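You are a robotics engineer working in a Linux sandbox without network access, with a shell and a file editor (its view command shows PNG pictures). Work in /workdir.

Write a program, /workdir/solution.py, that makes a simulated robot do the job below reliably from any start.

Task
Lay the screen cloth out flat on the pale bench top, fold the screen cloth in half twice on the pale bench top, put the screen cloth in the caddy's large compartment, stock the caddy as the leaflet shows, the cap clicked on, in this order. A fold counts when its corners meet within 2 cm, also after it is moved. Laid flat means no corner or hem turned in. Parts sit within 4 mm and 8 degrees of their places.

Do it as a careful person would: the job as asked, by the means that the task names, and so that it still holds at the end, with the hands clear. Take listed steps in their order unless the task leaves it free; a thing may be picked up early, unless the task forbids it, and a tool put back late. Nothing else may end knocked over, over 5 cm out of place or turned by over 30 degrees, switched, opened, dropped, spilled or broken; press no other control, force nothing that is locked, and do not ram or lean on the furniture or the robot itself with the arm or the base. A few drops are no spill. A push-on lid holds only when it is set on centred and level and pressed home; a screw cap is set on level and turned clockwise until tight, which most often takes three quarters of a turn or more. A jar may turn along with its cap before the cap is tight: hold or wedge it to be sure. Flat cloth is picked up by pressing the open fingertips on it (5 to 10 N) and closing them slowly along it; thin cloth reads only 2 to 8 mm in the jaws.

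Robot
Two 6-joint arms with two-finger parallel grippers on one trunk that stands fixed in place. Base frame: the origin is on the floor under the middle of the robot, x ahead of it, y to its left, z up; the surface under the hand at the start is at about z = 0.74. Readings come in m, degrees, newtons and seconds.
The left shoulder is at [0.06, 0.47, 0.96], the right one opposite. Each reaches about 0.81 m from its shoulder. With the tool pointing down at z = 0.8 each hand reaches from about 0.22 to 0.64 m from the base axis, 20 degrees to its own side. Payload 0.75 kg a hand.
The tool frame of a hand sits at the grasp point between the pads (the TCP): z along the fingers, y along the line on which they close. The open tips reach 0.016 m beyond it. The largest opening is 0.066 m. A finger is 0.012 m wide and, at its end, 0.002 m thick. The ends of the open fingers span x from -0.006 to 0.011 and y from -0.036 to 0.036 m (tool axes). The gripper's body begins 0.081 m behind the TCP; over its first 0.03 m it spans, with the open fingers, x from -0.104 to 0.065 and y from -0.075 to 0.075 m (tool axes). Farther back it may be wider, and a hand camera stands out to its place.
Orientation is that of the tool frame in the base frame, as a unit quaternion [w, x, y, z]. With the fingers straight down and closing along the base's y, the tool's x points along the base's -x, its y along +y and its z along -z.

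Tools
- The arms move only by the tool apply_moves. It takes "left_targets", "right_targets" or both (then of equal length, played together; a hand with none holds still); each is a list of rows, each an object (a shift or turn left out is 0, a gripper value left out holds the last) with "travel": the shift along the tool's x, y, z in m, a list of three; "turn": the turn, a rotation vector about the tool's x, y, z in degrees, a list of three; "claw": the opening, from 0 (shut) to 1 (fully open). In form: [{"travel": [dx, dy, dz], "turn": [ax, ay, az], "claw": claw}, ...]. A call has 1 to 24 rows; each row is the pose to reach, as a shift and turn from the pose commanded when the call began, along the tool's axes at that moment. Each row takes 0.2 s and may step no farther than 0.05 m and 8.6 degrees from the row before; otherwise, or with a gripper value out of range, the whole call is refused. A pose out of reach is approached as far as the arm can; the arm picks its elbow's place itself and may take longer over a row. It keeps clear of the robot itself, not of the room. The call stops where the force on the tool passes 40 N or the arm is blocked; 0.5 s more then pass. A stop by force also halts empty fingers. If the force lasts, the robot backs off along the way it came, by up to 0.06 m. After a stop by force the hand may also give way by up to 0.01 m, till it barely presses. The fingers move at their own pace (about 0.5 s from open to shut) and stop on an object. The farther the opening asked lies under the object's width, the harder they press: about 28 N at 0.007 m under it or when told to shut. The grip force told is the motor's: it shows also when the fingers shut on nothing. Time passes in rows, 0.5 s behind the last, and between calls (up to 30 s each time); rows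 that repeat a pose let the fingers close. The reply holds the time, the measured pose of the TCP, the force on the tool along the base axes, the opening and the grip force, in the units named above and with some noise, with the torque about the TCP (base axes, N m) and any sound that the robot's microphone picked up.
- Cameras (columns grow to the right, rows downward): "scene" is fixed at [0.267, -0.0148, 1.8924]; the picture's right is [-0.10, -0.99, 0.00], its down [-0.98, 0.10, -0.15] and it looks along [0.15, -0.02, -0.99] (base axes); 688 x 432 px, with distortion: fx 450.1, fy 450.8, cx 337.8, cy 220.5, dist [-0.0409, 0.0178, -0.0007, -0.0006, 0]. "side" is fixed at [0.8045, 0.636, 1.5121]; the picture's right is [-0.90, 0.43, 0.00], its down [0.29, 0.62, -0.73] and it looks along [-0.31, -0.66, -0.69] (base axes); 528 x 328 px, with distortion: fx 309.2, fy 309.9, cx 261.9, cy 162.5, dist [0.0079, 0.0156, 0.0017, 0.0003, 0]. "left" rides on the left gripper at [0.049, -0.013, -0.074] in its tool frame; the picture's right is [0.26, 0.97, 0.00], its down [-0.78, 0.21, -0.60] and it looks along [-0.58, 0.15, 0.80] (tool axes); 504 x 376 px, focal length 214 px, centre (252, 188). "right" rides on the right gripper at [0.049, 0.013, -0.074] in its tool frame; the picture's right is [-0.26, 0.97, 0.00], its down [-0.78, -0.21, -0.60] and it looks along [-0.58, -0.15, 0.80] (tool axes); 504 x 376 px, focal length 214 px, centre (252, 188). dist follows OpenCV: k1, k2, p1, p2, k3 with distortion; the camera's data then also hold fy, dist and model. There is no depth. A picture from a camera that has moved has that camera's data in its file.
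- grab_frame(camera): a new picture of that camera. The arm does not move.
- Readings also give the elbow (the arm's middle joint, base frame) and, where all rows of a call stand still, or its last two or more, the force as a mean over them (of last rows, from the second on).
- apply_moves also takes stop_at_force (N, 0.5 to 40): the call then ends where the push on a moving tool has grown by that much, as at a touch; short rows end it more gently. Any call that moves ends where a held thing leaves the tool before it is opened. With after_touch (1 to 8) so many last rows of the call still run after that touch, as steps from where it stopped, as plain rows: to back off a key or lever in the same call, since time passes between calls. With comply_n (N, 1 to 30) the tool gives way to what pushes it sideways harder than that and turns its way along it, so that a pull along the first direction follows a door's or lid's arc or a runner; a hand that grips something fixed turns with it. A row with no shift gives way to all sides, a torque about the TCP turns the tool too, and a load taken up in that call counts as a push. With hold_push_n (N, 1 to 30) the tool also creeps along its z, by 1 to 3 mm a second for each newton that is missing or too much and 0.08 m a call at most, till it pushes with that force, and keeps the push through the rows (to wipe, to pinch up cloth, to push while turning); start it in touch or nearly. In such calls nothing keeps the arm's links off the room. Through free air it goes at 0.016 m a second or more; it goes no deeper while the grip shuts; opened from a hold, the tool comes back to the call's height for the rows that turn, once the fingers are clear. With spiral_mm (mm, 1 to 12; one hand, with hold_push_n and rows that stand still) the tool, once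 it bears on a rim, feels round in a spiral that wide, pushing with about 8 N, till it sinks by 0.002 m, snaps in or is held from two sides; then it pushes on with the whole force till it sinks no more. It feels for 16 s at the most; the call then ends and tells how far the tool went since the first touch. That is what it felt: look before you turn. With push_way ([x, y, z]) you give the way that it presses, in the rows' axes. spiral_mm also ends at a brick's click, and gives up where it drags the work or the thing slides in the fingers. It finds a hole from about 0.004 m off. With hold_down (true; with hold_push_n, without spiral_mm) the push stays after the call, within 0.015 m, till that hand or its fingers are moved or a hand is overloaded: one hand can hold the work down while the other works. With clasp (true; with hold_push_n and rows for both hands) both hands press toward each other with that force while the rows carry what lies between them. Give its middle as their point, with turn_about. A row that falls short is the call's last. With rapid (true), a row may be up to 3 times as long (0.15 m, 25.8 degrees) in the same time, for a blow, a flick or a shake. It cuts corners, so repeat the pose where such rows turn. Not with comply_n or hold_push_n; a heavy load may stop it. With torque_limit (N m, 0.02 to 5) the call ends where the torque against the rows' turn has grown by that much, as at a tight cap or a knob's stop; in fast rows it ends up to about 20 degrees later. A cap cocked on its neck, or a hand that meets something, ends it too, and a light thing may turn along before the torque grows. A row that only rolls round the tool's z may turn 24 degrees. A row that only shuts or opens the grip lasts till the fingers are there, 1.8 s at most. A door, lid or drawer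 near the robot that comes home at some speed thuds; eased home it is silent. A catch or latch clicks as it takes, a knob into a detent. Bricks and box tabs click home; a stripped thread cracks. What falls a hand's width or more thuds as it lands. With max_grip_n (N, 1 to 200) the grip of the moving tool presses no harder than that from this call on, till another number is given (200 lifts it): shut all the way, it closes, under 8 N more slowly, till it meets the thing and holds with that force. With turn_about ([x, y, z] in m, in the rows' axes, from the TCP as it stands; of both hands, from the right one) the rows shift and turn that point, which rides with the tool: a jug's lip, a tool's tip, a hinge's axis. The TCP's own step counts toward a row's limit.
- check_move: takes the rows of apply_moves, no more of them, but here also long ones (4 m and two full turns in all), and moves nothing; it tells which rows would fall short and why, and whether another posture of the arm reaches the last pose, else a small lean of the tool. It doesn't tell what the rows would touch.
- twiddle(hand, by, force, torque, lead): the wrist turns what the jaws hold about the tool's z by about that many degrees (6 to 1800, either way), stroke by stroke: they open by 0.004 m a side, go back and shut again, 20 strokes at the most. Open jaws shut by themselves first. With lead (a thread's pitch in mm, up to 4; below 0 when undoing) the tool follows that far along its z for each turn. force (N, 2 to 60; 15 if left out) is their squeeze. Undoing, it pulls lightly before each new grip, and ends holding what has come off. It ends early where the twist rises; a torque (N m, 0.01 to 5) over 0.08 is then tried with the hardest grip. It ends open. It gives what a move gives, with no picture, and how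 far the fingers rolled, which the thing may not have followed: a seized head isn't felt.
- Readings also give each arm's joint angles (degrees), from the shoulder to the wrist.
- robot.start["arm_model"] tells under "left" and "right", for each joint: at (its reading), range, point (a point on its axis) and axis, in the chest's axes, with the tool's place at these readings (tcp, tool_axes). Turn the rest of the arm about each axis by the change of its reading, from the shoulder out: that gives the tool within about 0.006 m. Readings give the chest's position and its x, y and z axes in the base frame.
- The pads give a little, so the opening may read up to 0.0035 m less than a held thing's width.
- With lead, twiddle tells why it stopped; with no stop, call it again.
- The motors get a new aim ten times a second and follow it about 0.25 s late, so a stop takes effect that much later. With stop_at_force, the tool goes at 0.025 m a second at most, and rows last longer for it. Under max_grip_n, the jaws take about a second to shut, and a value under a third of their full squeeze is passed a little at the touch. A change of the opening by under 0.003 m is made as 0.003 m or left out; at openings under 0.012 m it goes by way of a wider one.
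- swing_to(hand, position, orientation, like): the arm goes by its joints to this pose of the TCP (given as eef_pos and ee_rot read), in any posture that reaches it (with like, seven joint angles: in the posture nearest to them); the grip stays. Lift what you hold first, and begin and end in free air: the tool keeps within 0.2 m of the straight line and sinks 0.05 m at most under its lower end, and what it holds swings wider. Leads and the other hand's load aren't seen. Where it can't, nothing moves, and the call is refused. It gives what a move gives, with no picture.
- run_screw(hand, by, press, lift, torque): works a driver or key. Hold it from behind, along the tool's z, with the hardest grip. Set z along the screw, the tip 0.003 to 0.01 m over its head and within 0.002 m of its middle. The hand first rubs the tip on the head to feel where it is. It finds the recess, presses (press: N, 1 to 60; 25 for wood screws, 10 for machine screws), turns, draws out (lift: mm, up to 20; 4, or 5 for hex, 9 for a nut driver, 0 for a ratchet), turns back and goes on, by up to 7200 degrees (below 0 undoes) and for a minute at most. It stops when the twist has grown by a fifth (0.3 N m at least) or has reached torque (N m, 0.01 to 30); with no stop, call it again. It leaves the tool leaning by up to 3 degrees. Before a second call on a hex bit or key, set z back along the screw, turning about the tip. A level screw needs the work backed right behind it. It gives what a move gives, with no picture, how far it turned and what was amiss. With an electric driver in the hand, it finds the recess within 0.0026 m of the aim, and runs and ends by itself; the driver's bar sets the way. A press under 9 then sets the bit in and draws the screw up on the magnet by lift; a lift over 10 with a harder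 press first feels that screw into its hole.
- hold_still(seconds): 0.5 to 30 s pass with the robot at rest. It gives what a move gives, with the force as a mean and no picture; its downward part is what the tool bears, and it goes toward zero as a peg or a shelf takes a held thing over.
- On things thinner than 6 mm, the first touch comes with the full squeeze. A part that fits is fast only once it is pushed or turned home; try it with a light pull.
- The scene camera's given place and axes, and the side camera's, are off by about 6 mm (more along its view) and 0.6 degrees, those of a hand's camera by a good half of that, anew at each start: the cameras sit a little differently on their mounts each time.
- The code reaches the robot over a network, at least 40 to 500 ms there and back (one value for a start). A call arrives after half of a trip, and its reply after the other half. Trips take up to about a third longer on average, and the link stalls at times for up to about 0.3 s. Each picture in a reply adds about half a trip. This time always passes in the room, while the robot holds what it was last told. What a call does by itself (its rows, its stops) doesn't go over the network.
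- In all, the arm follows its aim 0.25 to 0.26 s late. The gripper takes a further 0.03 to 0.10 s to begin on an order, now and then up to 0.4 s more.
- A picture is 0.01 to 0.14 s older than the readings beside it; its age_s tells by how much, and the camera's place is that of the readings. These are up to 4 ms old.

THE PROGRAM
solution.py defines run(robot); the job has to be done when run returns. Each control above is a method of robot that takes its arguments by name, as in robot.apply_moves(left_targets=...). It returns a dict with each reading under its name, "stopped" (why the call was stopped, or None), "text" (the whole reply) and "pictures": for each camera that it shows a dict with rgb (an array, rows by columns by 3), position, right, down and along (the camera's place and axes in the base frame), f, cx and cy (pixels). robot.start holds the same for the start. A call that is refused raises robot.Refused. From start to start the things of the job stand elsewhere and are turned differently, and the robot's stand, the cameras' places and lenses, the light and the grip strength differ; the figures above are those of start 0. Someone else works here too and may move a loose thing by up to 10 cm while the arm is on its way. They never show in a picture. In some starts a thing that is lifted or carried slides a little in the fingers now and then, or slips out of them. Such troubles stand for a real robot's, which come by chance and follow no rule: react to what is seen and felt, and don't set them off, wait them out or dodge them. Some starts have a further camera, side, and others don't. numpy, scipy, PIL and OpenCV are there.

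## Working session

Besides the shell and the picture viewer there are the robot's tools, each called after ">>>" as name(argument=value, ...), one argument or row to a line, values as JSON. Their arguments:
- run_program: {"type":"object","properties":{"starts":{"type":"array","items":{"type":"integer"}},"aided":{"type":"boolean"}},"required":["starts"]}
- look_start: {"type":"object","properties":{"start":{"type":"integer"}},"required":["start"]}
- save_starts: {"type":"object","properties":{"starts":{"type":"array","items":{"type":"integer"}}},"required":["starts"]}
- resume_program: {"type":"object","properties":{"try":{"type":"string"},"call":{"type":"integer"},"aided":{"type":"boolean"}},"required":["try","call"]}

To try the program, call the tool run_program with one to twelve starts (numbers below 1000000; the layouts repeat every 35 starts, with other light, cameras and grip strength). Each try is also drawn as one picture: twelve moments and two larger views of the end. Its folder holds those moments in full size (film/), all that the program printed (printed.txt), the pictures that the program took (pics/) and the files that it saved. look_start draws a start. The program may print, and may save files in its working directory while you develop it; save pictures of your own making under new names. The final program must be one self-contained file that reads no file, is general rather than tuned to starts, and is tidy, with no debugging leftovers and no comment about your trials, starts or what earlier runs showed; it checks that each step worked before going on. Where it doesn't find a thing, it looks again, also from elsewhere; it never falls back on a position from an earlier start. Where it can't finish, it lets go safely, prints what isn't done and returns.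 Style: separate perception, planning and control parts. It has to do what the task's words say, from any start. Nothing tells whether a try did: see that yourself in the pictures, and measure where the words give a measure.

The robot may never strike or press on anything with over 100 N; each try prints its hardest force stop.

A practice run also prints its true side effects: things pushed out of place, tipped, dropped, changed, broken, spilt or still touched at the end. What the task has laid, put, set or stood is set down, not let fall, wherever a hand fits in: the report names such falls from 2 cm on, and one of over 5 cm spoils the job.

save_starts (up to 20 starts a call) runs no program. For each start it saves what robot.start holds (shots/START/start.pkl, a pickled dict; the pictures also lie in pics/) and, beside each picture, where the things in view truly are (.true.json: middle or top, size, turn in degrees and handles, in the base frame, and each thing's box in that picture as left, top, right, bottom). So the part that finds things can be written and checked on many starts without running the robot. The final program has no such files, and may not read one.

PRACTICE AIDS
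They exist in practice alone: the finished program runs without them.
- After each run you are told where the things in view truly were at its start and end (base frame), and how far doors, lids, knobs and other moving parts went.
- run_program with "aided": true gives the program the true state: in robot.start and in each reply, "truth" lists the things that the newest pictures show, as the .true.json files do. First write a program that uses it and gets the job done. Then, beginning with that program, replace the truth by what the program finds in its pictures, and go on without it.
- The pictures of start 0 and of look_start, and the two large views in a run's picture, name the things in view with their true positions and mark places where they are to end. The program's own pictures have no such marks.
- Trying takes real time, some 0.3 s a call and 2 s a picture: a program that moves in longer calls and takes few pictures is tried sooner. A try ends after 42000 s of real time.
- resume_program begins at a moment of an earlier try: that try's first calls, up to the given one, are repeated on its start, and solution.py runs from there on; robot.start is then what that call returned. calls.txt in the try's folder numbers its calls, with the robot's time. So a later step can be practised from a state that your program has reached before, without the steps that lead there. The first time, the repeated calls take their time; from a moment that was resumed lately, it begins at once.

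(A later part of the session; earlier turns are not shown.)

```bash
cd /workdir; sed -n 20,150p src/24_bench.py
```

```text
def rim_points(caddy, part, wider=0.0):
    place, height, radius = SOCKETS[part]
    circle = np.array([direction(angle) for angle in range(0, 360, 8)])
    return at_height(caddy.place(place) + (radius + wider) * circle, BENCH_Z + height)


def rim_in_view(view, caddy, part):
    """Which points of a socket's rim the picture shows."""
    pixels = view.project(rim_points(caddy, part))
    return view.inside(pixels, 3) & (sample(view.hidden, pixels) == 0)


def fit_sockets(view, caddy, part, empty):
    """The caddy moved to where the empty sockets' rims shine, one of them best; and how clearly that one shows."""
    shade = np.log(blur(view.rgb.mean(2), 0.6) + 4)
    moved = lambda x: replace(caddy, middle=caddy.middle + x)

    def shine(box, which):
        hole, inner, outer, beside = (sample(shade, view.project(rim_points(box, which, wider)))
                                      for wider in (-0.0022, -0.0008, 0.0008, 0.0022))
        steps = (inner - hole).clip(-0.1, 0.3) + (outer - beside).clip(-0.1, 0.3)
        return (steps * rim_in_view(view, box, which)).mean()

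    everywhere = itertools.product(np.arange(-0.015, 0.0151, 0.0015), repeat=2)
    rough = max(everywhere, key=lambda x: sum(shine(moved(x), which) for which in empty))
    best = moved(climb(lambda x: shine(moved(x), part), rough, [0.001, 0.001]))
    return best, shine(best, part)


class Bench:
    """What is known of the bench top and the things on it."""

    def __init__(self, scene):
        self.corner = find_bench_corner(scene)
        self.tray = self.caddy = self.cloth = None
        self.fold_faces = None                              # the direction from the cloth's middle to its last fold
        self.loose, self.seated = {}, []
        self.failed = {part: [] for part in PARTS}          # the ways to handle each part that have not worked
        self.update(scene)

    def place(self, back, right):
        """The point so far behind the bench's front edge and so far from its left edge."""
        return self.corner + [back, -right]

    def floor_at(self, places):
        """The height on which a part would rest; 0 off the part of the bench that is in use."""
        places = np.asarray(places)[..., :2]
        in_use = (abs(places - self.place(0.23, WIDTH_IN_USE / 2)) < [0.23, WIDTH_IN_USE / 2]).all(-1)
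        lined = sum(box.beside(places) < 0 for box in (self.tray, self.caddy) if box)
        return in_use * (BENCH_Z + LINING * lined)

    def compartment(self):
        return replace(COMPARTMENT, middle=self.caddy.place(COMPARTMENT.middle), yaw=self.caddy.yaw)

    def seat(self, part):
        """The part in its place in the caddy."""
        foot = at_height(self.caddy.place(SOCKETS[BOTTLE if part is CAP else part][0]), BENCH_Z + LINING)
        return Sighting(part, foot + (part is CAP) * CAP_SEAT * UP, UP)

    def without_seated(self, view, but=None):
        for part in self.seated:
            view = view if part is but else hide(view, self.seat(part), margin=4)
        return view

    def in_seat(self, view, part):
        """The part, if a picture from close by shows it in its place."""
        seat = self.seat(part)
        seen = fit_seated(self.without_seated(view, but=part) if part is not CAP else view, seat, CADDY.top)
        log('in_seat', part.name, mm(seen.middle - seat.middle), 'tilt %.1f score %.2f' % (seen.tilt, seen.score), true_part(RIG[0], part))  #D
        shot(view, 'seat', seen.pieces())  #D
        return seen if seen.score > 0.42 and length(seen.middle - seat.middle) < 0.007 and seen.tilt < 7 else None

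    def work_area(self, margin=0.0):
        """The part of the bench that the work on the cloth needs."""
        return Solid(self.place(0.25, 0.68), 0, margin, (0.3, 0.34))

    def in_the_way(self):
        """The loose parts that stand in the work area or by the cloth."""
        near_cloth = lambda sighting: self.cloth is not None and self.cloth.depth(sighting.balls()).max() > -0.045
        return [part for part, sighting in self.loose.items() if (part is not BRUSH or not self.tray.beside(sighting.foot) < 0)
                and (self.work_area().beside(sighting.middle) < 0 or near_cloth(sighting))]

    def note_caddy(self, caddy):
        self.caddy = replace(caddy, yaw=wrap(caddy.yaw, 180))

    def update_boxes(self, view, only_missing=False):
        """Look for the caddy and the tray. The slim brush is too faint from afar, but its ring is on the tray."""
        tray, caddy = find_box(view, TRAY, "tray", self.floor_at), find_box(view, CADDY, "grey", self.floor_at)
        is_news = lambda seen, known: seen and (not known or not only_missing and length(seen.middle - known.middle) > 0.012)
        if is_news(caddy, self.caddy):
            self.note_caddy(caddy)
        if is_news(tray, self.tray):
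            if not self.tray or BRUSH in self.loose and length(self.loose[BRUSH].foot[:2] - self.tray.middle) < 0.02:
                self.loose[BRUSH] = resting(BRUSH, tray.middle, BENCH_Z + LINING)
            self.tray = tray

    def update(self, scene):
        """Take in a picture of the scene camera."""
        self.update_boxes(scene)
        self.scene = scene  #D
        self.cloth = see_cloth(scene, self.floor_at)
        wanted = [part for part in PARTS if part is not BRUSH and part not in self.seated]
        self.loose.update(find_parts(self.without_seated(scene), self.floor_at, wanted, self.loose, least=0.2))

    def update_from_hand(self, view, part):
        """Look for a part in a picture of a hand's camera."""
        wanted = [other for other in ([BOTTLE] if part is CAP else []) + [part] if other not in self.seated]
        found = find_parts(self.without_seated(view), self.floor_at, wanted, self.loose, least=0.33)
        for q, f in found.items(): log('hand sees', q.name, mm(f.foot), 'tilt %.0f col %.2f crisp %.2f' % (f.tilt, f.score, crispness(view, f, 2)), true_part(RIG[0], q))  #D
        self.loose.update(found)
        return found.get(part)

    def fixtures(self):
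        """The robot's trunk, the leaflet that leans away at the back, the wall on the right, and the leads."""
        back = [Solid(self.place(depth + 0.3, BENCH_WIDTH / 2), BENCH_Z + top, half=(0.3, BENCH_WIDTH / 2))
                for depth, top in ((0.475, 0.07), (0.51, 0.15), (0.55, 0.3))]
        return TRUNK + back + [Solid(self.place(0.3, BENCH_WIDTH + 0.3), 2.0, half=(1.0, 0.3)),
                               Solid(self.place(0.45, 1.15), BENCH_Z + 0.012, half=(0.21, 0.07))]

    def caddy_solids(self):
        caddy = self.caddy
        return caddy.hollow(BENCH_Z + LINING) + [Solid(caddy.place((0.0655, 0)), caddy.top, 0.0015, (0, caddy.half[1]), caddy.yaw)] + [
            Solid(caddy.place(place), BENCH_Z + height, radius + 0.001) for place, height, radius in SOCKETS.values()]

    def standing(self, without=()):
        sightings = [sighting for sighting in (*self.loose.values(), *map(self.seat, self.seated)) if sighting.part not in without]
        return [solid for sighting in sightings for solid in sighting.solids()]

    def solids(self, without=()):
        return self.fixtures() + self.tray.hollow(BENCH_Z + LINING) + self.caddy_solids() + self.standing(without)
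```

```bash
cd /workdir/dev; python3 -c "
import pickle
T=pickle.load(open('/workdir/runs/055_start15/k529_held.pkl','rb'))['truth']
for k in T:
  if 'caddy' in k or 'bulb' in k or 'cloth' in k: print(k,T[k])
print(list(T))"
```

```text
screen cloth {'name': 'screen cloth', 'centre': [0.466, -0.421, 0.748], 'corners': [[0.389, -0.349, 0.755], [0.392, -0.497, 0.748], [0.532, -0.5, 0.757], [0.534, -0.346, 0.745]], 'top_z': 0.761, 'own_corners': [[0.533, -0.347, 0.747], [0.532, -0.352, 0.75], [0.542, -0.36, 0.746], [0.534, -0.346, 0.745]], 'lies_open': 0.27, 'n': 529}
caddy's large compartment {'name': "caddy's large compartment", 'top': [0.464, -0.435, 0.744], 'size': [0.202, 0.2], 'yaw': -90.0, 'n': 529}
air bulb {'name': 'air bulb', 'centre': [0.6, -0.511, 0.847], 'size': [0.05, 0.05, 0.122], 'yaw': -21.0, 'tilt': 0, 'foot_top_z': [0.786, 0.908], 'n': 529}
caddy leaflet {'name': 'caddy leaflet', 'centre': [0.785, -0.157, 0.873], 'size': [0.42, 0.193, 0.265], 'yaw': -94.0, 'tilt': 0, 'foot_top_z': [0.74, 1.005], 'n': 525}
cleaning caddy {'name': 'cleaning caddy', 'centre': [0.5, -0.435, 0.758], 'size': [0.212, 0.28, 0.036], 'yaw': -90.0, 'tilt': 0, 'foot_top_z': [0.74, 0.776], 'n': 529}
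['screen cloth', 'pale bench top', "caddy's large compartment", 'screen cleaner', 'dusting brush', 'swab tube', 'air bulb', 'pump cap', 'supplies tray', 'caddy leaflet', 'cleaning caddy', 'grey barrel plug', 'red banana plug', 'yellow banana plug', 'grey test lead', 'black banana plug', 'red test lead', 'blue banana plug', 'microscope stand', 'green banana plug', 'white wide plug', 'yellow test lead', 'black test lead']
```

```bash
cd /workdir/dev; sed -i "s/if 'caddy' in k\]/if k=='cleaning caddy']/; s/wrap(c.get('turn',c.get('yaw',0)),90)/(c['yaw']+45)%90-45/" a30.py; python3 a30.py | cut -c1-150 | sed 's/_start/_/' | tail -100
```

```text
air b 055_11 err  -6.0   0.1 dz -0.1 sunk [0.6, 3.9, -1.6] t 5)
air b 055_15 err  -4.7  -4.3 dz  5.3 sunk [-0.6, 2.1, -5.1] t 4) seated [6.7, 9.1, 12.4] t 17)
air b 055_20 err  -3.8  -3.3 dz  2.3 sunk [3.1, 1.0, -6.6] t 2) seated [3.0, 0.9, 2.4] t 2)
dusti 033_13 err   2.0   0.8 dz  3.2 sunk [0.7, 1.2, -0.0] t 4) seated [0.9, 0.7, 3.4] t 4)
dusti 033_19 err   3.0   0.7 dz  2.5 sunk [3.1, 0.9, 9.5] t 1)
dusti 033_2 err   2.3   2.6 dz -7.2 sunk [-0.4, -1.6, 2.6] t 7) seated [0.8, -1.3, 8.5] t 7)
dusti 033_27 err  -0.0  -0.2 dz  1.9 sunk [-0.1, 0.5, 0.2] t 2) seated [-0.4, -0.2, 1.4] t 3)
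dusti 033_31 err  -0.1  -1.2 dz  1.2 sunk [-0.8, 0.6, 1.7] t 1) seated [-1.3, 0.6, 2.1] t 2)
dusti 033_8 err  -0.1  -3.2 dz -12.0 sunk [1.7, 6.7, 5.6] t 29)
dusti 034_18 err  -2.4  -1.8 dz -0.1 sunk [-0.1, 0.3, -8.4] t 2) seated [1.4, 0.5, 0.5] t 2)
dusti 034_2 err  -1.1  -1.1 dz -0.8 sunk [-1.1, 1.0, -10.1] t 1) seated [0.9, 0.6, 2.0] t 1)
dusti 034_32 err  -1.3  -0.9 dz -1.4 sunk [-2.0, -1.3, -10.2] t 2) seated [1.1, -0.6, 1.9] t 1)
dusti 034_8 err  -1.0  -1.2 dz -1.9 sunk [-0.9, -0.1, -8.1] t 1) seated [0.1, 0.1, 2.5] t 1)
dusti 036_14 err  -1.0  -0.1 dz -0.5 sunk [0.1, 0.3, -8.9] t 0) seated [-0.0, 1.1, 1.4] t 1)
dusti 036_27 err  -1.1  -1.1 dz -1.0 sunk [-0.9, 0.1, -7.9] t 1) seated [0.6, 0.5, 1.4] t 1)
dusti 036_29 err  -1.0  -0.2 dz  0.5 sunk [0.5, 0.4, -8.3] t 1) seated [0.4, 0.0, 0.2] t 3)
dusti 036_32 err  -3.2  -0.4 dz -1.5 sunk [-0.9, 0.1, -8.6] t 1) seated [-0.5, -0.1, 2.1] t 1)
dusti 036_8 err  -3.1  -2.1 dz -1.3 sunk [0.5, -0.5, -8.2] t 2) seated [0.8, 0.5, 2.2] t 2)
dusti 054_14 err  -2.1  -1.0 dz  0.5 sunk [-0.0, 0.3, -7.8] t 3) seated [0.4, 0.7, 2.1] t 4)
dusti 054_24 err   2.1   4.7 dz -1.5 sunk [0.2, 1.1, -8.5] t 3) seated [0.5, -1.2, 1.8] t 2)
dusti 054_24 err  -3.1  -3.1 dz  0.1 sunk [-0.3, 2.5, -1.2] t 5)
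dusti 054_24 err  -4.1  -2.1 dz  0.1 sunk [1.1, 5.3, -2.4] t 5)
dusti 055_0 err   3.0  -0.5 dz -1.4 sunk [-2.2, 0.1, -11.3] t 1) seated [-0.5, -0.1, 2.3] t 1)
dusti 055_11 err  -1.4  -1.9 dz  0.1 sunk [0.1, -0.0, -7.6] t 1) seated [-0.7, 0.8, 0.4] t 2)
dusti 055_15 err  -5.3  -2.6 dz  2.0 sunk [2.0, 1.9, -5.1] t 2) seated [2.3, 2.7, 1.5] t 3)
dusti 055_2 err   1.0  -0.3 dz -1.2 sunk [-0.3, 0.1, -8.6] t 1) seated [0.3, 0.5, 1.7] t 1)
dusti 055_20 err  -0.1  -1.2 dz -1.0 sunk [-1.4, 1.0, -7.7] t 2) seated [-0.2, 0.7, 2.5] t 2)
dusti 055_20 err  -3.2  -1.8 dz  0.2 sunk [0.1, 3.3, -1.6] t 4)
dusti 055_20 err  -4.3  -2.7 dz  0.5 sunk [-1.3, 4.1, -1.3] t 4)
dusti 055_9 err   1.6  -3.4 dz  2.8 sunk [0.5, 3.1, -9.9] t 0) seated [-0.7, 3.2, 2.3] t 4)
dusti 055_9 err  -2.4  -2.9 dz  2.7 sunk [-0.4, 0.4, -2.9] t 3)
dusti 055_9 err  -2.5  -3.9 dz  2.6 sunk [-1.8, 1.2, -2.4] t 1)
dusti 055_9 err  -3.0   0.1 dz  2.1 sunk [0.5, 3.4, -4.1] t 1)
dusti 055_9 err  -3.5  -3.8 dz  2.3 sunk [0.1, 2.5, -2.6] t 3)
scree 033_13 err   1.1   0.7 dz  3.2 sunk [-3.4, 0.6, -1.8] t 2) seated [-1.1, 0.8, 0.1] t 1)
scree 033_19 err   1.0  -0.3 dz  2.7 sunk [-0.1, -0.5, 1.3] t 0) seated [0.2, -0.4, 0.9] t 0)
scree 033_2 err   1.9  -0.6 dz -0.4 sunk [-0.4, 0.1, -0.6] t 1) seated [0.9, 0.5, 2.8] t 0)
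scree 033_27 err  -1.0   0.0 dz  1.8 sunk [-0.1, -1.0, 0.2] t 1) seated [-0.1, -0.9, 1.9] t 2)
scree 033_31 err   1.1   0.6 dz  1.7 sunk [-0.4, -0.1, -0.3] t 1) seated [0.6, -0.0, 1.7] t 1)
scree 033_8 err   1.7  13.7 dz -1.4 sunk [-2.4, 10.7, -3.0] t 7) seated [-0.5, 5.0, 1.2] t 2)
scree 034_18 err  -2.2  -0.6 dz -1.8 sunk [-1.2, -0.6, -8.9] t 3) seated [0.2, -0.1, 2.5] t 4)
scree 034_2 err  -2.0   0.2 dz -0.1 sunk [2.0, 0.5, -5.4] t 1) seated [1.6, 0.2, 3.3] t 2)
scree 034_23 err  -2.0   0.4 dz  1.1 sunk [0.0, -0.5, -8.5] t 1) seated [0.2, -0.2, 0.4] t 1)
scree 034_26 err  -1.9   0.5 dz  1.1 sunk [0.2, -0.2, -7.5] t 0) seated [1.2, -0.3, 1.1] t 1)
scree 034_32 err  -0.3   2.0 dz -0.4 sunk [2.3, 0.8, -3.1] t 1)
scree 034_32 err  -3.9  -2.0 dz -1.9 sunk [-2.1, -1.0, -8.7] t 4) seated [1.2, -0.3, 3.0] t 2)
scree 036_14 err  -3.2  -0.6 dz  0.2 sunk [1.5, 0.7, -5.0] t 0) seated [1.3, 0.5, 2.9] t 0)
scree 036_22 err  -1.0  -0.1 dz  1.2 sunk [-0.6, -0.6, -8.4] t 0) seated [0.5, -0.2, -0.1] t 0)
scree 036_23 err   1.2   0.4 dz  0.7 sunk [-0.4, -0.8, -7.4] t 0) seated [1.1, -0.6, 2.4] t 0)
scree 036_26 err  -1.0   0.2 dz  1.4 sunk [0.1, 0.2, -7.6] t 0) seated [1.1, 0.3, 1.2] t 0)
scree 036_27 err  -3.2  -0.6 dz  0.1 sunk [1.5, 0.2, -4.8] t 1) seated [1.3, 0.2, 3.3] t 1)
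scree 036_29 err  -4.1  -0.7 dz  1.5 sunk [1.4, 1.5, -2.9] t 4)
scree 036_29 err  -5.2  -1.6 dz  1.0 sunk [-0.9, -0.1, -6.4] t 3) seated [0.6, -0.7, 1.3] t 2)
scree 036_32 err  -0.7   1.1 dz -1.0 sunk [-0.1, -0.7, -8.8] t 0) seated [0.2, -1.0, 1.8] t 0)
scree 036_8 err  -1.0  -0.1 dz -1.6 sunk [2.1, 0.5, -6.6] t 2) seated [2.0, 0.3, 2.9] t 3)
scree 054_10 err  -3.8   1.6 dz -0.6 sunk [1.2, -0.8, -6.6] t 4) seated [0.7, -1.3, 3.0] t 4)
scree 054_14 err  -1.0   0.0 dz  1.4 sunk [1.0, -0.3, -4.4] t 1)
scree 054_14 err  -2.4  -1.8 dz  2.0 sunk [-1.3, 0.7, -7.1] t 1) seated [-1.1, 0.5, -0.6] t 1)
scree 054_24 err  -1.1  -1.1 dz  0.6 sunk [0.6, 0.1, -6.1] t 1) seated [0.9, 0.2, 2.5] t 0)
scree 054_4 err   1.2   0.6 dz  1.8 sunk [0.3, 0.7, -6.7] t 0) seated [0.3, 0.6, 2.2] t 0)
scree 054_7 err  -1.0   0.1 dz  1.1 sunk [-0.8, 0.4, -8.9] t 0) seated [-0.4, 0.4, -0.4] t 1)
scree 055_0 err   0.2   0.8 dz -0.5 sunk [-0.6, 0.6, -9.9] t 0) seated [0.3, 0.2, 1.1] t 0)
scree 055_11 err   1.2   0.5 dz  0.7 sunk [0.3, 0.2, -6.1] t 0) seated [0.6, 0.0, 3.7] t 1)
scree 055_15 err  -1.2  -1.0 dz  2.9 sunk [-0.3, 0.3, -8.1] t 1) seated [0.5, 0.4, -0.2] t 1)
scree 055_16 err   1.0  -0.3 dz  0.3 sunk [0.9, -0.7, -5.9] t 0) seated [0.7, -0.3, 2.5] t 0)
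scree 055_18 err  -1.0   0.1 dz  1.5 sunk [2.7, 0.2, -3.7] t 0)
scree 055_18 err  -2.0   0.3 dz  1.4 sunk [-0.7, -1.0, -4.3] t 0)
scree 055_18 err  -2.7   1.6 dz  1.6 sunk [0.1, 0.5, -6.2] t 1) seated [0.6, 0.7, 2.2] t 1)
scree 055_2 err  -0.0  -0.2 dz -1.1 sunk [1.1, 0.3, -6.3] t 1) seated [1.1, 0.2, 2.8] t 1)
scree 055_20 err  -0.8   1.0 dz  0.1 sunk [0.5, 0.5, -7.2] t 0) seated [2.0, 0.3, 4.1] t 0)
scree 055_9 err  -1.0   0.0 dz  2.1 sunk [0.0, -0.1, -4.7] t 1) seated [0.7, -0.4, 3.8] t 1)
swab  033_13 err  -0.9  -1.3 dz  0.6 sunk [0.6, -1.1, 0.0] t 1) seated [1.0, -0.9, 2.8] t 1)
swab  033_19 err  -0.9  -1.3 dz  2.3 sunk [-0.3, 0.3, -0.1] t 1) seated [-0.2, 0.4, 0.3] t 1)
swab  033_2 err  -1.4  -0.6 dz -0.7 sunk [-1.4, 0.2, -0.9] t 1) seated [-0.3, -0.1, 4.2] t 1)
swab  033_27 err  -0.0  -1.2 dz -0.8 sunk [-0.1, 0.8, -0.3] t 1) seated [0.6, 0.8, 3.5] t 0)
swab  033_31 err   1.0   0.8 dz  1.2 sunk [-0.4, -0.9, -1.8] t 0) seated [0.3, -0.9, 1.6] t 0)
swab  033_8 err   1.1  -2.1 dz  2.2 sunk [0.4, 2.2, 0.4] t 0) seated [0.1, 2.0, 0.9] t 0)
swab  034_18 err  -2.2  -1.9 dz  0.8 sunk [-0.2, -0.1, -7.8] t 1) seated [0.4, -0.4, 0.9] t 1)
swab  034_2 err  -2.0   0.9 dz -0.1 sunk [-0.6, -0.1, -7.3] t 0) seated [1.3, 0.2, 2.5] t 0)
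swab  034_23 err  -0.2  -1.2 dz  1.7 sunk [-0.6, 0.6, -7.7] t 0) seated [-0.4, 0.7, 1.6] t 0)
swab  036_14 err   1.0  -1.2 dz  1.9 sunk [2.3, 0.4, -3.2] t 0)
swab  036_14 err  -3.0  -1.1 dz  1.5 sunk [-0.4, 0.3, -6.8] t 0) seated [-0.4, 0.7, 1.1] t 1)
swab  036_22 err  -3.0   0.6 dz  2.6 sunk [1.0, 0.2, -7.5] t 0) seated [0.9, 0.5, 1.0] t 0)
swab  036_22 err  -4.0  -0.4 dz  2.8 sunk [1.3, 0.4, -3.6] t 3)
swab  036_22 err  -5.0  -0.5 dz  2.9 sunk [1.5, 0.5, -3.6] t 5)
swab  036_23 err  -1.0  -0.1 dz  1.9 sunk [0.9, 0.8, -2.9] t 4)
swab  036_23 err  -1.9   1.1 dz  0.9 sunk [0.4, 1.4, -7.9] t 3) seated [0.8, 0.5, 0.6] t 3)
swab  036_23 err  -4.0   0.4 dz  1.4 sunk [0.7, 0.5, -2.6] t 3)
swab  036_26 err  -1.2  -1.0 dz  1.2 sunk [0.1, 0.5, -7.7] t 0) seated [0.4, 0.4, 2.0] t 1)
swab  036_27 err  -2.0   0.9 dz  0.4 sunk [1.9, 0.2, -2.3] t 0)
swab  036_27 err  -4.0  -1.1 dz  0.7 sunk [-1.1, 0.6, -5.4] t 0) seated [0.3, 0.4, 1.8] t 1)
swab  036_29 err  -0.9  -1.3 dz  1.3 sunk [1.2, 0.2, -3.6] t 0)
swab  036_29 err  -2.0  -0.3 dz  2.1 sunk [-1.3, 0.1, -7.7] t 1) seated [-0.1, -0.4, 0.0] t 0)
swab  036_32 err  -0.8   1.0 dz -0.9 sunk [0.4, -0.1, -6.9] t 1) seated [0.1, 0.1, 2.0] t 2)
swab  036_8 err   0.9   0.9 dz -0.9 sunk [-0.4, -0.3, -7.8] t 0) seated [0.4, -0.4, 1.7] t 0)
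swab  055_11 err   1.0  -0.3 dz  0.8 sunk [-0.8, 0.3, -8.7] t 1) seated [-0.1, 0.4, 0.7] t 1)
swab  055_15 err  -1.0  -1.2 dz  3.0 sunk [1.0, 1.1, -7.5] t 0) seated [1.0, 0.9, 1.6] t 0)
swab  055_2 err  -1.9   1.9 dz  0.5 sunk [-0.9, -0.4, -8.6] t 0) seated [0.4, -0.2, 1.2] t 0)
swab  055_20 err  -0.0  -0.2 dz  1.2 sunk [-0.5, 0.7, -7.3] t 0) seated [-0.5, 0.5, 1.8] t 0)
swab  055_9 err  -1.2  -5.2 dz  4.6 sunk [0.6, 2.7, -5.6] t 1) seated [0.1, 1.9, 3.5] t 4)
```

```bash
cd /workdir/dev; cat > a31.py <<'EOF'
import glob,re,pickle,numpy as np,os
from lib import *
rows=[]
for d in sorted(glob.glob('/workdir/runs/0*_start*')):
    if not os.path.exists(d+'/log.txt') or int(d[14:17])<34: continue
    L=open(d+'/log.txt').read().split('\n'); part=None
    for i,l in enumerate(L):
        m=re.search(r'\] take (\w+ \w+) (\w+) (\d+) (\S+) (\S+)',l)
        if m: part=m[1]; lean=m[3]; py=float(m[5])
        m=re.search(r'\] socket .* (\[.*?\])$',l)
        if m: sb=np.array(eval(m[1])); ns=int(l[1:].split()[0]); peep=last
        m=re.search(r'\] inspect .* foot (\[.*?\]) .*TRUE\((\[.*?\]) foot ([\d.]+) tilt (\d+)',l)
        if m: last=(np.array(eval(m[1])),np.r_[eval(m[2]),float(m[3])],int(m[4]))
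        if '] above [' in l and part and part!='pump cap':
            T=pickle.load(open(d+'/k%03d_held.pkl'%ns,'rb'))['truth']; c=T['cleaning caddy']; P=[p for p in PARTS if p.name==part][0]
            s=1000*(np.array(c['centre'][:2])+rot_z((c['yaw']+45)%90-45)[:2,:2]@np.array(SOCKETS[P][0])); R=rot_z(-py)[:2,:2]
            es=R@(sb-s); ep=R@(last[0]-last[1])[:2]; eq=R@(peep[0]-peep[1])[:2]
            z=re.search(r'sunk \[.*?, (\S+)\] \[',L[i+1])
            rows.append((part[:5],d[14:].replace('start',''),lean,int(py),'peep',np.round(R@(peep[0][:2]-sb)).astype(int),'sock %5.1f %5.1f'%tuple(es),'part@peep %5.1f %5.1f'%tuple(eq),'part %5.1f %5.1f dz %4.1f t%d'%(*ep,(last[0]-last[1])[2],last[2]),'rel %5.1f %5.1f'%tuple(es-ep),z and z[1]))
for r in sorted(rows,key=lambda r:r[:2]):
    if r[0] in('air b','dusti'): print(*r)
EOF
python3 a31.py; grep -n "def peeping_pose" -A28 ../src/32_plan_parts.py
```

```text
air b 034_18 38 45 peep [-19 -41] sock  -1.8   3.7 part@peep   1.6   4.5 part   1.1   2.8 dz -0.2 t1 rel  -2.9   0.9 -7.1
air b 034_2 12 45 peep [ 14 -13] sock   1.3  -1.5 part@peep   1.4  -2.1 part   1.3  -2.1 dz  0.4 t1 rel   0.1   0.6 -2.4
air b 034_2 12 45 peep [  7 -15] sock   1.3  -1.7 part@peep  -7.2  -0.8 part   4.5  -2.9 dz -0.3 t1 rel  -3.2   1.2 -1.2
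air b 034_2 12 45 peep [-21 -46] sock   1.8  -1.3 part@peep   0.2  -0.8 part   4.9  -2.7 dz  0.0 t1 rel  -3.2   1.3 -7.5
air b 034_23 12 45 peep [ 13 -13] sock  -4.4   7.1 part@peep  -3.3   8.5 part  -2.5   8.4 dz -0.4 t2 rel  -1.9  -1.3 -7.0
air b 034_26 30 45 peep [  0 -29] sock   1.7   1.3 part@peep   5.4   0.9 part   5.0   0.6 dz -1.0 t1 rel  -3.3   0.6 -6.7
air b 034_32 12 45 peep [33 34] sock  -3.0  -0.8 part@peep  -3.1   1.0 part  -2.2  -0.6 dz  0.9 t1 rel  -0.8  -0.1 -6.7
air b 034_8 12 45 peep [30 33] sock  -1.2  -3.2 part@peep  -0.6  -3.3 part  -0.3  -3.0 dz  0.5 t0 rel  -0.9  -0.2 -8.2
air b 036_14 12 45 peep [-18 -45] sock  -8.8   1.3 part@peep  -6.5   1.0 part  -6.4   0.7 dz -3.3 t0 rel  -2.4   0.6 -3.8
air b 036_14 12 45 peep [-23 -47] sock  -8.7   1.1 part@peep -11.8   0.9 part  -3.4   0.8 dz -2.5 t2 rel  -5.3   0.2 -3.1
air b 036_14 12 45 peep [-21 -46] sock  -9.1   1.1 part@peep  -5.5   1.4 part  -5.7   0.4 dz -2.9 t1 rel  -3.3   0.8 -3.9
air b 036_14 12 45 peep [-22 -46] sock  -8.8   1.1 part@peep -11.6   1.3 part  -2.6  -0.4 dz -1.2 t2 rel  -6.2   1.5 -2.9
air b 036_14 12 45 peep [-10 -31] sock  -8.8   1.4 part@peep  -9.1   1.9 part  -2.6   0.4 dz  0.2 t3 rel  -6.2   1.1 -8.9
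air b 036_22 0 315 peep [30 -1] sock  -0.9  -4.0 part@peep  -0.6  -2.3 part  -1.3  -1.8 dz -2.1 t1 rel   0.4  -2.3 -8.4
air b 036_23 22 45 peep [-18 -46] sock  -4.5   7.3 part@peep  -1.6   7.0 part  -2.1   6.6 dz -1.2 t1 rel  -2.4   0.7 -7.4
air b 036_26 12 45 peep [-18 -46] sock   3.0   0.7 part@peep   5.7   0.4 part   4.8   0.1 dz -2.6 t0 rel  -1.8   0.6 -7.7
air b 036_27 22 45 peep [-15 -48] sock   5.7  -1.4 part@peep   8.9  -1.7 part   7.7  -1.9 dz -1.2 t1 rel  -2.1   0.5 -7.1
air b 036_29 12 45 peep [-22 -47] sock  -8.0   1.8 part@peep  -5.2   1.8 part  -5.4   1.9 dz -2.4 t0 rel  -2.5  -0.1 -4.9
air b 036_32 12 45 peep [-18 -46] sock  -2.8   0.2 part@peep  -2.0  -0.7 part  -3.0  -0.6 dz -0.4 t0 rel   0.2   0.8 -1.8
air b 036_32 12 45 peep [-18 -49] sock  -2.5   0.6 part@peep  -2.0  -0.3 part  -3.0  -0.1 dz  0.0 t0 rel   0.4   0.7 -8.7
air b 036_8 12 45 peep [-18 -44] sock  -1.1  -2.3 part@peep  -1.0  -1.4 part  -1.1  -2.2 dz  1.8 t1 rel  -0.0  -0.1 -8.0
air b 055_11 22 45 peep [-18 -45] sock  -0.4   0.6 part@peep   1.5   1.3 part   1.6   1.0 dz -0.8 t1 rel  -1.9  -0.4 -2.6
air b 055_11 22 45 peep [-23 -46] sock  -0.6   0.4 part@peep  -8.6   2.8 part   2.4  -0.0 dz  0.4 t2 rel  -3.0   0.4 -1.6
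air b 055_11 22 45 peep [-23 -49] sock  -0.9   0.6 part@peep  -3.0   0.7 part   1.4   1.1 dz -0.2 t1 rel  -2.3  -0.5 -1.8
air b 055_11 22 45 peep [-22 -43] sock  -1.2   0.2 part@peep  -3.7   1.3 part   1.7  -0.1 dz  0.0 t1 rel  -2.9   0.4 -2.2
air b 055_11 22 45 peep [-36 -38] sock  -2.2   0.2 part@peep  -5.7  -0.6 part  -0.4  -0.0 dz -0.1 t1 rel  -1.8   0.2 -9.3
air b 055_15 22 45 peep [-16 -47] sock   0.2   0.5 part@peep   5.8   0.1 part   5.2   0.4 dz -5.1 t0 rel  -4.9   0.1 -5.1
air b 055_20 22 45 peep [ 12 -13] sock  -0.4   2.4 part@peep   2.3   5.4 part   3.9   1.5 dz -1.9 t1 rel  -4.3   0.9 -6.6
dusti 034_18 38 75 peep [-6 21] sock  -0.3   4.6 part@peep   1.4   2.6 part   2.1   3.4 dz  0.3 t1 rel  -2.4   1.2 -8.4
dusti 034_2 45 75 peep [-6 20] sock   0.4  -3.4 part@peep   1.5  -4.3 part   1.3  -3.7 dz  0.6 t1 rel  -0.9   0.3 -10.1
dusti 034_32 38 75 peep [-2 21] sock  -2.9   1.2 part@peep  -2.6   1.6 part  -2.7   1.5 dz  1.2 t1 rel  -0.2  -0.3 -10.2
dusti 034_8 38 330 peep [ 5 34] sock   3.6  -1.8 part@peep   3.1  -1.0 part   3.0  -0.8 dz  1.4 t1 rel   0.6  -1.0 -8.1
dusti 036_14 38 75 peep [-5 20] sock  -6.8   4.1 part@peep  -5.4   4.3 part  -5.9   4.5 dz  0.0 t2 rel  -0.9  -0.5 -8.9
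dusti 036_27 38 75 peep [-5 17] sock   3.4  -3.8 part@peep   4.6  -2.7 part   4.0  -1.7 dz  0.5 t2 rel  -0.6  -2.0 -7.9
dusti 036_29 38 75 peep [-4 19] sock  -6.0   5.1 part@peep  -4.5   4.1 part  -4.7   3.4 dz -1.4 t1 rel  -1.3   1.7 -8.3
dusti 036_32 38 75 peep [-7 19] sock  -3.2   1.3 part@peep  -2.7  -0.2 part  -2.9   1.0 dz  1.5 t1 rel  -0.4   0.3 -8.6
dusti 036_8 38 75 peep [-9 22] sock  -2.4  -2.6 part@peep  -0.5  -3.2 part  -0.4  -2.5 dz  1.4 t1 rel  -2.0  -0.1 -8.2
dusti 054_14 38 75 peep [-5 20] sock  -7.0   3.6 part@peep  -3.4   4.4 part  -3.9   4.3 dz -0.3 t1 rel  -3.1  -0.7 -7.8
dusti 054_24 38 75 peep [-4 14] sock   0.8   8.9 part@peep   4.1   8.1 part   4.5   8.7 dz -0.8 t2 rel  -3.7   0.3 -2.4
dusti 054_24 38 75 peep [-11  18] sock   0.9   9.1 part@peep  -0.9   9.6 part   2.3  10.1 dz -0.8 t2 rel  -1.4  -1.0 -1.2
dusti 054_24 38 75 peep [-6 20] sock   1.0   9.1 part@peep   0.0  10.7 part  -1.3  11.4 dz  1.2 t5 rel   2.3  -2.3 -8.5
dusti 055_0 52 75 peep [-9 21] sock  -1.1  -3.6 part@peep  -0.9  -1.0 part  -1.6  -0.9 dz  2.2 t1 rel   0.5  -2.8 -11.3
dusti 055_11 38 75 peep [-7 18] sock  -1.1   0.7 part@peep   0.2   0.8 part   0.0   0.6 dz -0.2 t1 rel  -1.2   0.1 -7.6
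dusti 055_15 38 75 peep [-7 19] sock   0.4   0.3 part@peep   5.5  -1.7 part   4.7  -1.7 dz -2.2 t2 rel  -4.3   2.1 -5.1
dusti 055_2 45 75 peep [-7 19] sock   0.6  -3.0 part@peep  -0.0  -2.6 part  -0.2  -2.5 dz  1.5 t2 rel   0.8  -0.5 -8.6
dusti 055_20 45 75 peep [-6 21] sock   0.4   2.0 part@peep   3.2   1.2 part   2.7   1.4 dz -0.8 t1 rel  -2.3   0.6 -1.6
dusti 055_20 45 75 peep [-9 20] sock   0.7   2.3 part@peep  -0.2   5.0 part   3.1   1.7 dz  0.0 t1 rel  -2.3   0.6 -1.3
dusti 055_20 45 75 peep [-11  21] sock   0.8   2.0 part@peep  -3.0   0.2 part   1.9   1.9 dz  0.1 t0 rel  -1.1   0.1 -7.7
dusti 055_9 45 75 peep [-1 20] sock  -2.9  -0.1 part@peep   0.3  -0.4 part   1.0  -0.5 dz -2.9 t0 rel  -3.8   0.3 -2.6
dusti 055_9 45 75 peep [-8 15] sock  -3.1   1.8 part@peep  -3.2   0.4 part   1.0   0.4 dz -2.1 t0 rel  -4.1   1.4 -2.4
dusti 055_9 45 75 peep [-5 21] sock  -3.0   0.8 part@peep  -1.1   0.0 part  -0.8   0.6 dz -1.5 t2 rel  -2.2   0.2 -4.1
dusti 055_9 45 75 peep [-6 19] sock  -2.9   1.0 part@peep  -1.0   0.0 part  -0.8  -0.3 dz -2.0 t1 rel  -2.0   1.3 -2.9
dusti 055_9 45 75 peep [-9 18] sock  -3.5   0.8 part@peep  -3.4   0.7 part  -0.2  -0.1 dz -2.7 t0 rel  -3.4   1.0 -9.9
197:def peeping_pose(rig_arm, bench, hand, held, view, pose, solids):
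198-    """A pose close to the given one from which the camera sees the rim of the held part's socket past the part."""
199-    mount, best = rig_arm.camera_on_hand(), None
200-    for shift in sorted(itertools.product((0, 0.02, -0.02), (0, -0.025, 0.025, -0.045, 0.045)), key=length):
201-        there = pose.shifted(at_height(shift, 0))
202-        load, balls = held.carried(hand, there), loaded_balls(hand, held, there)
203-        if reach_left(rig_arm, there) > 1.5 and clearance(balls, [solid for solid in solids if solid.top > CARRY_Z]) > 0.006:
204-            seen = view.without(False)
205-            seen.pose = Pose(there.point(mount.place), there.axes @ mount.axes)
206-            share = rim_in_view(bench.without_seated(hide(seen, load, margin=5)), bench.caddy, held.part).mean()
207-            if best is None or share > best[0] + 0.1:
208-                best = share, there
209-    return best[1] if best else pose
```

```bash
cd /workdir/dev; grep -n "def climb" -A16 ../src/*.py | cut -d- -f3-; grep -n "class View" -A32 ../src/20_percept_base.py | cut -d- -f2-; grep -n "def unpack" -A4 *.py | grep -v lib.py | head -12; grep -n "class Solid" -A16 ../src/10_geometry.py | cut -d- -f2-; grep -n "^def fit_held" -A42 ../src/23_things_view.py | cut -d- -f2-
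```

```text
../src/23_things_view.py:71:def climb(score, start, steps, rounds=2):
    """The values near start for which the score is highest."""
    start, steps = np.array(start, float), np.array(steps, float)
    for scale in (1.0, 0.4)[:rounds]:
        simplex = scale * np.vstack([np.zeros(len(start)), np.eye(len(start))])
        start = start + steps * minimize(lambda x: -score(start + steps * x), simplex[0], method="Nelder-Mead",
                                         options={"initial_simplex": simplex, "xatol": 0.04, "fatol": np.inf}).x
    return start


@dataclass(frozen=True)
class Part:
    """A part that is round about its axis. Bands are (height, radius, height, radius) in mm, and a colour."""
    name: str
    bands: tuple
    telltales: tuple              # the bands whose colours give it away
    grip_height: float
data.py:4:def unpack(d):
data.py-5-    v=View.__new__(View); v.rgb=d['rgb']; v.pose=Pose(d['place'],d['axes']); v.focal=d['focal']; v.centre=d['centre']; v.distortion=d['dist']; v.cache={}; v.joints=None
data.py-6-    v.hidden=np.zeros(v.rgb.shape[:2],bool); v.tag=d.get('tag'); v.side=d.get("side")
data.py-7-    if v.side: v.hidden=finger_mask(v,Pose(CAMERA_PLACE[v.side],CAMERA_AXES[v.side]),0.066)
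data.py-8-    return v
--
kd.py:4:def unpack(d):
kd.py-5-    v=View(dict(rgb=d['rgb'].astype(np.float32),position=d['place'],right=d['axes'][:,0],down=d['axes'][:,1],along=d['axes'][:,2],f=d['focal'][0],fy=d['focal'][1],cx=d['centre'][0]+.5,cy=d['centre'][1]+.5,dist=d['dist'])); v.hidden=d['hidden']; return v
kd.py-6-PN={p.name:p for p in PARTS}
kd.py-7-def kept(pat):
kd.py-8-    out=[]
100:class Solid:
    """An upright prism on the bench: a rectangle, widened all round by a radius."""
    middle: np.ndarray
    top: float
    radius: float = 0.0
    half: tuple = (0.0, 0.0)
    yaw: float = 0.0

    def beside(self, points):
        """The distance of points from the prism as seen from above."""
        off = abs((np.asarray(points)[..., :2] - self.middle[:2]) @ rot_z(self.yaw)[:2, :2]) - self.half
        return length(np.maximum(off, 0)) + np.minimum(off.max(-1), 0) - self.radius

    def distance(self, points):
        off = np.stack([self.beside(points), points[..., 2] - self.top], -1)
        return length(np.maximum(off, 0)) + np.minimum(off.max(-1), 0)

248:def fit_held(view, guess, hand, again=True):
    """A part between the pads: it may have slid, or turned about the line on which they close."""
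    def moved(x):
        turn = turn_matrix(np.radians(x[3] * hand.axes[:, 1] + x[4] * np.cross(hand.axes[:, 1], guess.axis)))
        return Sighting(guess.part, hand.place + turn @ (guess.foot - hand.place + hand.axes @ x[:3]), turn @ guess.axis)

    slides = [np.r_[-slide / 1000 * UP @ hand.axes, turn, 0] for slide in (*range(0, 41, 4), -5, -10)
              for turn in (0, -5, 5, -11, 11, -18, 18, -27, 27)]
    seen = fit_edges(view.unmasked(), moved, [0.002, 0.001, 0.002, 2, 0.7], slides)
    if again and length(seen.foot - guess.foot) > 0.006:
        return fit_held(view, seen, hand, again=False)
    return replace(seen, axis=guess.axis) if seen.axis @ guess.axis > np.cos(np.radians(3)) else seen


def fit_seated(view, guess, above):
    """A part that should stand in its place, though maybe a little aslant or too high."""
    moved = lambda x: Sighting(guess.part, guess.foot + x[:3], unit(guess.axis + np.r_[np.radians(x[3:]), 0]))
    starts = [[x, y, 0, 0, 0] for x in (0, -0.004, 0.004) for y in (0, -0.004, 0.004)]
    return fit_edges(view, moved, [0.002, 0.002, 0.001, 1, 1], starts, above)


def guesses_at(view, part, floor_at):
    """Ways in which a part could stand or lie where one of its telltale colours shows."""
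    for low, _, high, radius, colour in (part.bands[i] for i in part.telltales):
        least = 0.5 * (radius / 1000 * view.focal[0] / (view.pose.place[2] - BENCH_Z)) ** 2
        _, _, stats, centres = cv2.connectedComponentsWithStats((colour_match(view, colour) > 0.2).astype(np.uint8))
        sized = (stats[1:, cv2.CC_STAT_AREA] > least) & (stats[1:, cv2.CC_STAT_AREA] < 400 * least)
        for pixel, bearing in itertools.product(centres[1:][sized], [None, *range(0, 360, 30)]):
            band = resting(part, np.zeros(2), BENCH_Z, bearing).at((low + high) / 2000)
            middle = (view.on_plane(pixel, band[2]) - band)[:2]
            if floor_at(middle):
                yield resting(part, middle, floor_at(middle), bearing)


def find_part(view, part, floor_at, expected):
    """The best fit of a part, standing or lying, wherever floor_at gives a floor for it; None if there is none."""
    guesses = sorted(guesses_at(view, part, floor_at), key=lambda guess: -guess.scored(view).score)
    best = [guess for guess in guesses if guess.standing][:3] + [guess for guess in guesses if not guess.standing][:3]
    fits = [fit_resting(view, guess, floor_at(guess.middle)) for guess in best + expected if floor_at(guess.middle)]
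    from_close_by = view.joints is not None
    merit = lambda fit: agreement(view, fit.pieces())[0] * fit.score * (1.0 if fit.standing else 0.75)
    return max([fit for fit in fits if fit.score > 0.1 and (not from_close_by or crispness(view, fit, 2) > 0.38)],
               key=merit, default=None)
```

```bash
cd /workdir/dev; cat > a32.py <<'EOF'
import glob,re,pickle,numpy as np,os
from lib import *
from kd import unpack,PN
import lib
def rims(caddy,part,wider,dz): return rim_points(caddy,part,wider)+[0,0,dz]
out=[]
for f in sorted(glob.glob('/workdir/runs/0*_start*/s*_socket.jpg')):
    d,b=os.path.split(f); n=int(b[1:].split('_')[0])
    if int(d[14:17])<34 or not os.path.exists(d+'/k%03d_held.pkl'%n): continue
    K=pickle.load(open(d+'/k%03d_held.pkl'%n,'rb')); P=PN[K['part']]; T=K['truth']; c=T['cleaning caddy']
    nx=[k for k in sorted(glob.glob(d+'/k*_held.pkl')) if n<int(os.path.basename(k)[1:].split('_')[0])<=n+3]
    if not nx: continue
    K2=pickle.load(open(nx[0],'rb')); h2=Pose(*K2['hand']); s2=fit_held(unpack(K2['view']),Sighting(P,*K2['guess']),h2); t2=K2['truth'][P.name]
    view=unpack(K['view']); hand=Pose(*K['hand']); seen=fit_held(view,Sighting(P,*K['guess']),hand); view=hide(view,seen,margin=4)
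    b=Bench.__new__(Bench); b.caddy=replace(CADDY,middle=K['caddy'][0],yaw=K['caddy'][1]); b.seated=[PN[k] for k in K['seated']]
    view=b.without_seated(view); empty=[p for p in SOCKETS if p not in b.seated]
    c0,sh=fit_sockets(view,b.caddy,P,empty)
    s=np.r_[np.array(c['centre'][:2])+rot_z((c['yaw']+45)%90-45)[:2,:2]@np.array(SOCKETS[P][0]),0.74+SOCKETS[P][1]]
    ep=np.r_[s2.middle[:2]-t2['centre'][:2],s2.middle[2]-t2['centre'][2]]
    out.append(dict(tag=d[14:]+'@%d'%n,part=P.name,shade=np.log(blur(view.rgb.mean(2),0.6)+4).astype(np.float16),view={**K['view'],'hidden':view.hidden,'rgb':K['view']['rgb']},c0=(c0.middle,c0.yaw),empty=[p.name for p in empty],s=s,ep=ep,tilt=t2['tilt'],yaw=heading(-h2.axes[:,0]),cyaw=(c['yaw']+45)%90-45))
pickle.dump(out,open('/tmp/sock.pkl','wb')); print(len(out))
EOF
python3 build.py dbg.py; time python3 a32.py; cat > a33.py <<'EOF'
import pickle
from lib import *
from kd import unpack,PN
R={}
for D in pickle.load(open('/tmp/sock.pkl','rb')):
    view=unpack(D['view']); shade=D['shade'].astype(np.float32); P=PN[D['part']]; c0=replace(CADDY,middle=D['c0'][0],yaw=D['c0'][1]); empty=[PN[k] for k in D['empty']]
    vis={p:rim_in_view(view,c0,p) for p in empty}; cam=view.pose.place; m=rim_points(c0,P).mean(0)
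    def put(pts,x): return cam+(1+x[2])*(m+(pts-m)@rot_z(x[3] if len(x)>3 else 0).T+[x[0],x[1],0]-cam) if 0 else cam+(1+x[2])*(m+[x[0],x[1],0]-cam)+(pts-m)@rot_z(x[3] if len(x)>3 else 0).T
    def shine(x,p):
        hole,inner,outer,beside=(sample(shade,view.project(put(rim_points(c0,p,w),x))) for w in (-0.0022,-0.0008,0.0008,0.0022))
        return (((inner-hole).clip(-0.1,0.3)+(outer-beside).clip(-0.1,0.3))*vis[p]).mean()
    x1=climb(lambda x:shine(x,P),[0,0,0],[0.0005,0.0005,0.02])
    f=lambda x:sum(shine(x,p)*(1+(p is P)) for p in empty)
    x2=climb(f,max(([0,0,s,a] for s in (-0.04,-0.02,0,0.02,0.04) for a in (-1,0,1)),key=f),[0.0005,0.0005,0.01,0.5])
    rel=[1000*rot_z(-D['yaw'])@(put(m[None],x)[0]-D['s']-D['ep']) for x in ([0,0,0],x1,x2)]
    if D['tilt']<=1: R.setdefault(P.name,[]).append(rel)
    if P is BULB: print(D['tag'],D['tilt'],np.round(rel,1).tolist())
np.set_printoptions(precision=1,suppress=True)
for k,v in R.items():
    v=np.array(v); print(k,len(v))
    for j in range(3): print('   mean',v[:,j].mean(0),'sd',v[:,j].std(0))
EOF
python3 a33.py
```

```text
107
034_start18@219 1 [[-3.2, 1.0, 1.2], [-3.0, 1.0, 1.1], [-3.1, 0.9, 1.2]]
034_start2@284 1 [[-0.1, 0.7, 0.5], [-0.6, 0.4, 3.8], [-0.6, 0.5, 3.4]]
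034_start2@293 1 [[-3.4, 0.9, 1.3], [-4.1, 0.6, 4.9], [-4.0, 0.6, 4.8]]
034_start2@302 1 [[-3.3, 1.2, 1.0], [-4.5, 0.7, 2.6], [-4.3, 0.8, 2.3]]
034_start23@256 2 [[-2.1, -1.9, 1.4], [-2.8, -2.2, 4.7], [-2.8, -2.2, 4.5]]
034_start26@329 1 [[-3.5, 1.5, 2.0], [-3.5, 1.5, 2.0], [-2.7, 1.7, 0.9]]
034_start32@293 1 [[-0.4, -0.5, 0.2], [-0.9, 0.4, 2.6], [-0.9, 0.3, 2.4]]
034_start8@142 0 [[-0.9, -0.1, -0.5], [-1.1, 0.7, 1.9], [-1.2, 0.6, 1.8]]
036_start14@359 0 [[-2.5, 0.4, 3.3], [-3.2, -0.1, 4.6], [-3.1, -0.2, 4.4]]
036_start14@368 2 [[-5.6, 0.4, 3.5], [-6.2, 0.1, 4.5], [-6.0, 0.1, 4.3]]
036_start14@377 1 [[-3.6, 0.8, 2.9], [-3.3, 0.9, 2.5], [-3.5, 0.8, 2.8]]
036_start14@386 2 [[-6.4, 1.3, 2.2], [-6.9, 1.1, 2.9], [-6.7, 1.2, 2.6]]
036_start14@395 3 [[-6.4, 0.8, 1.8], [-6.5, 0.8, 2.0], [-6.5, 0.8, 2.0]]
036_start22@343 1 [[0.0, -2.4, 3.1], [0.4, -2.5, 1.5], [0.4, -2.5, 1.7]]
036_start23@307 1 [[-2.5, 0.7, 2.0], [-3.8, 0.2, 3.8], [-3.4, 0.4, 3.2]]
036_start26@404 0 [[-1.8, 0.5, 2.6], [-2.2, 0.5, 3.3], [-2.1, 0.5, 3.2]]
036_start27@382 1 [[-1.8, 0.1, 1.2], [-3.2, -0.5, 3.1], [-3.2, -0.5, 3.1]]
036_start29@403 0 [[-2.6, -0.5, 2.1], [-3.2, -1.0, 3.1], [-3.1, -0.9, 2.9]]
036_start32@350 0 [[0.1, 0.5, 0.4], [-2.4, -0.6, 4.7], [-2.4, -0.6, 4.7]]
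036_start32@359 0 [[0.7, 0.5, 0.0], [-1.8, -0.6, 4.3], [-2.0, -0.7, 4.5]]
036_start8@338 1 [[-0.2, 0.1, -1.0], [-1.8, -1.2, 2.3], [-2.0, -1.2, 2.6]]
055_start11@603 1 [[-2.0, -0.5, 0.8], [-3.2, -1.1, 2.5], [-3.3, -1.1, 2.6]]
055_start11@612 2 [[-3.0, 0.2, 0.6], [-3.8, -0.1, 1.9], [-3.8, -0.1, 1.8]]
055_start11@621 1 [[-2.6, -0.1, 1.2], [-3.4, -0.4, 2.0], [-3.3, -0.4, 1.9]]
055_start11@630 1 [[-2.3, 0.1, 1.1], [-2.5, 0.2, 0.9], [-2.6, 0.1, 0.9]]
055_start11@639 1 [[-1.8, -0.5, 1.1], [-1.3, -0.4, 0.7], [-1.5, -0.4, 0.9]]
055_start15@527 0 [[-4.9, -0.1, 5.1], [-3.3, 0.4, 2.7], [-3.2, 0.5, 2.6]]
055_start20@524 1 [[-4.7, 1.3, 2.9], [-4.7, 1.3, 3.0], [-4.6, 1.3, 3.0]]
dusting brush 17
   mean [-2.   0.2  0.4] sd [1.2 1.  1.4]
   mean [-3.1  1.1  1.6] sd [3.7 1.3 3.8]
   mean [-3.8  1.3  2.2] sd [5.7 2.2 5.7]
swab tube 22
   mean [-0.7 -0.1  1.4] sd [1.2 0.5 1.2]
   mean [-0.8 -0.2  2.6] sd [0.8 0.6 1.3]
   mean [-0.3  0.2  0.4] sd [0.7 0.5 1.2]
air bulb 23
   mean [-2.1  0.2  1.5] sd [1.5 0.8 1.4]
   mean [-2.6  0.   2.8] sd [1.3 0.9 1.2]
   mean [-2.6  0.   2.7] sd [1.2 0.9 1.2]
screen cleaner 28
   mean [-0.2  0.   0.8] sd [0.8 0.6 1.2]
   mean [ 0.5 -0.3 -2.6] sd [0.6 0.6 0.6]
   mean [ 0.  -0.2 -0.8] sd [0.6 0.5 0.7]
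real	5m42.417s
user	5m37.424s
sys	0m1.895s
```

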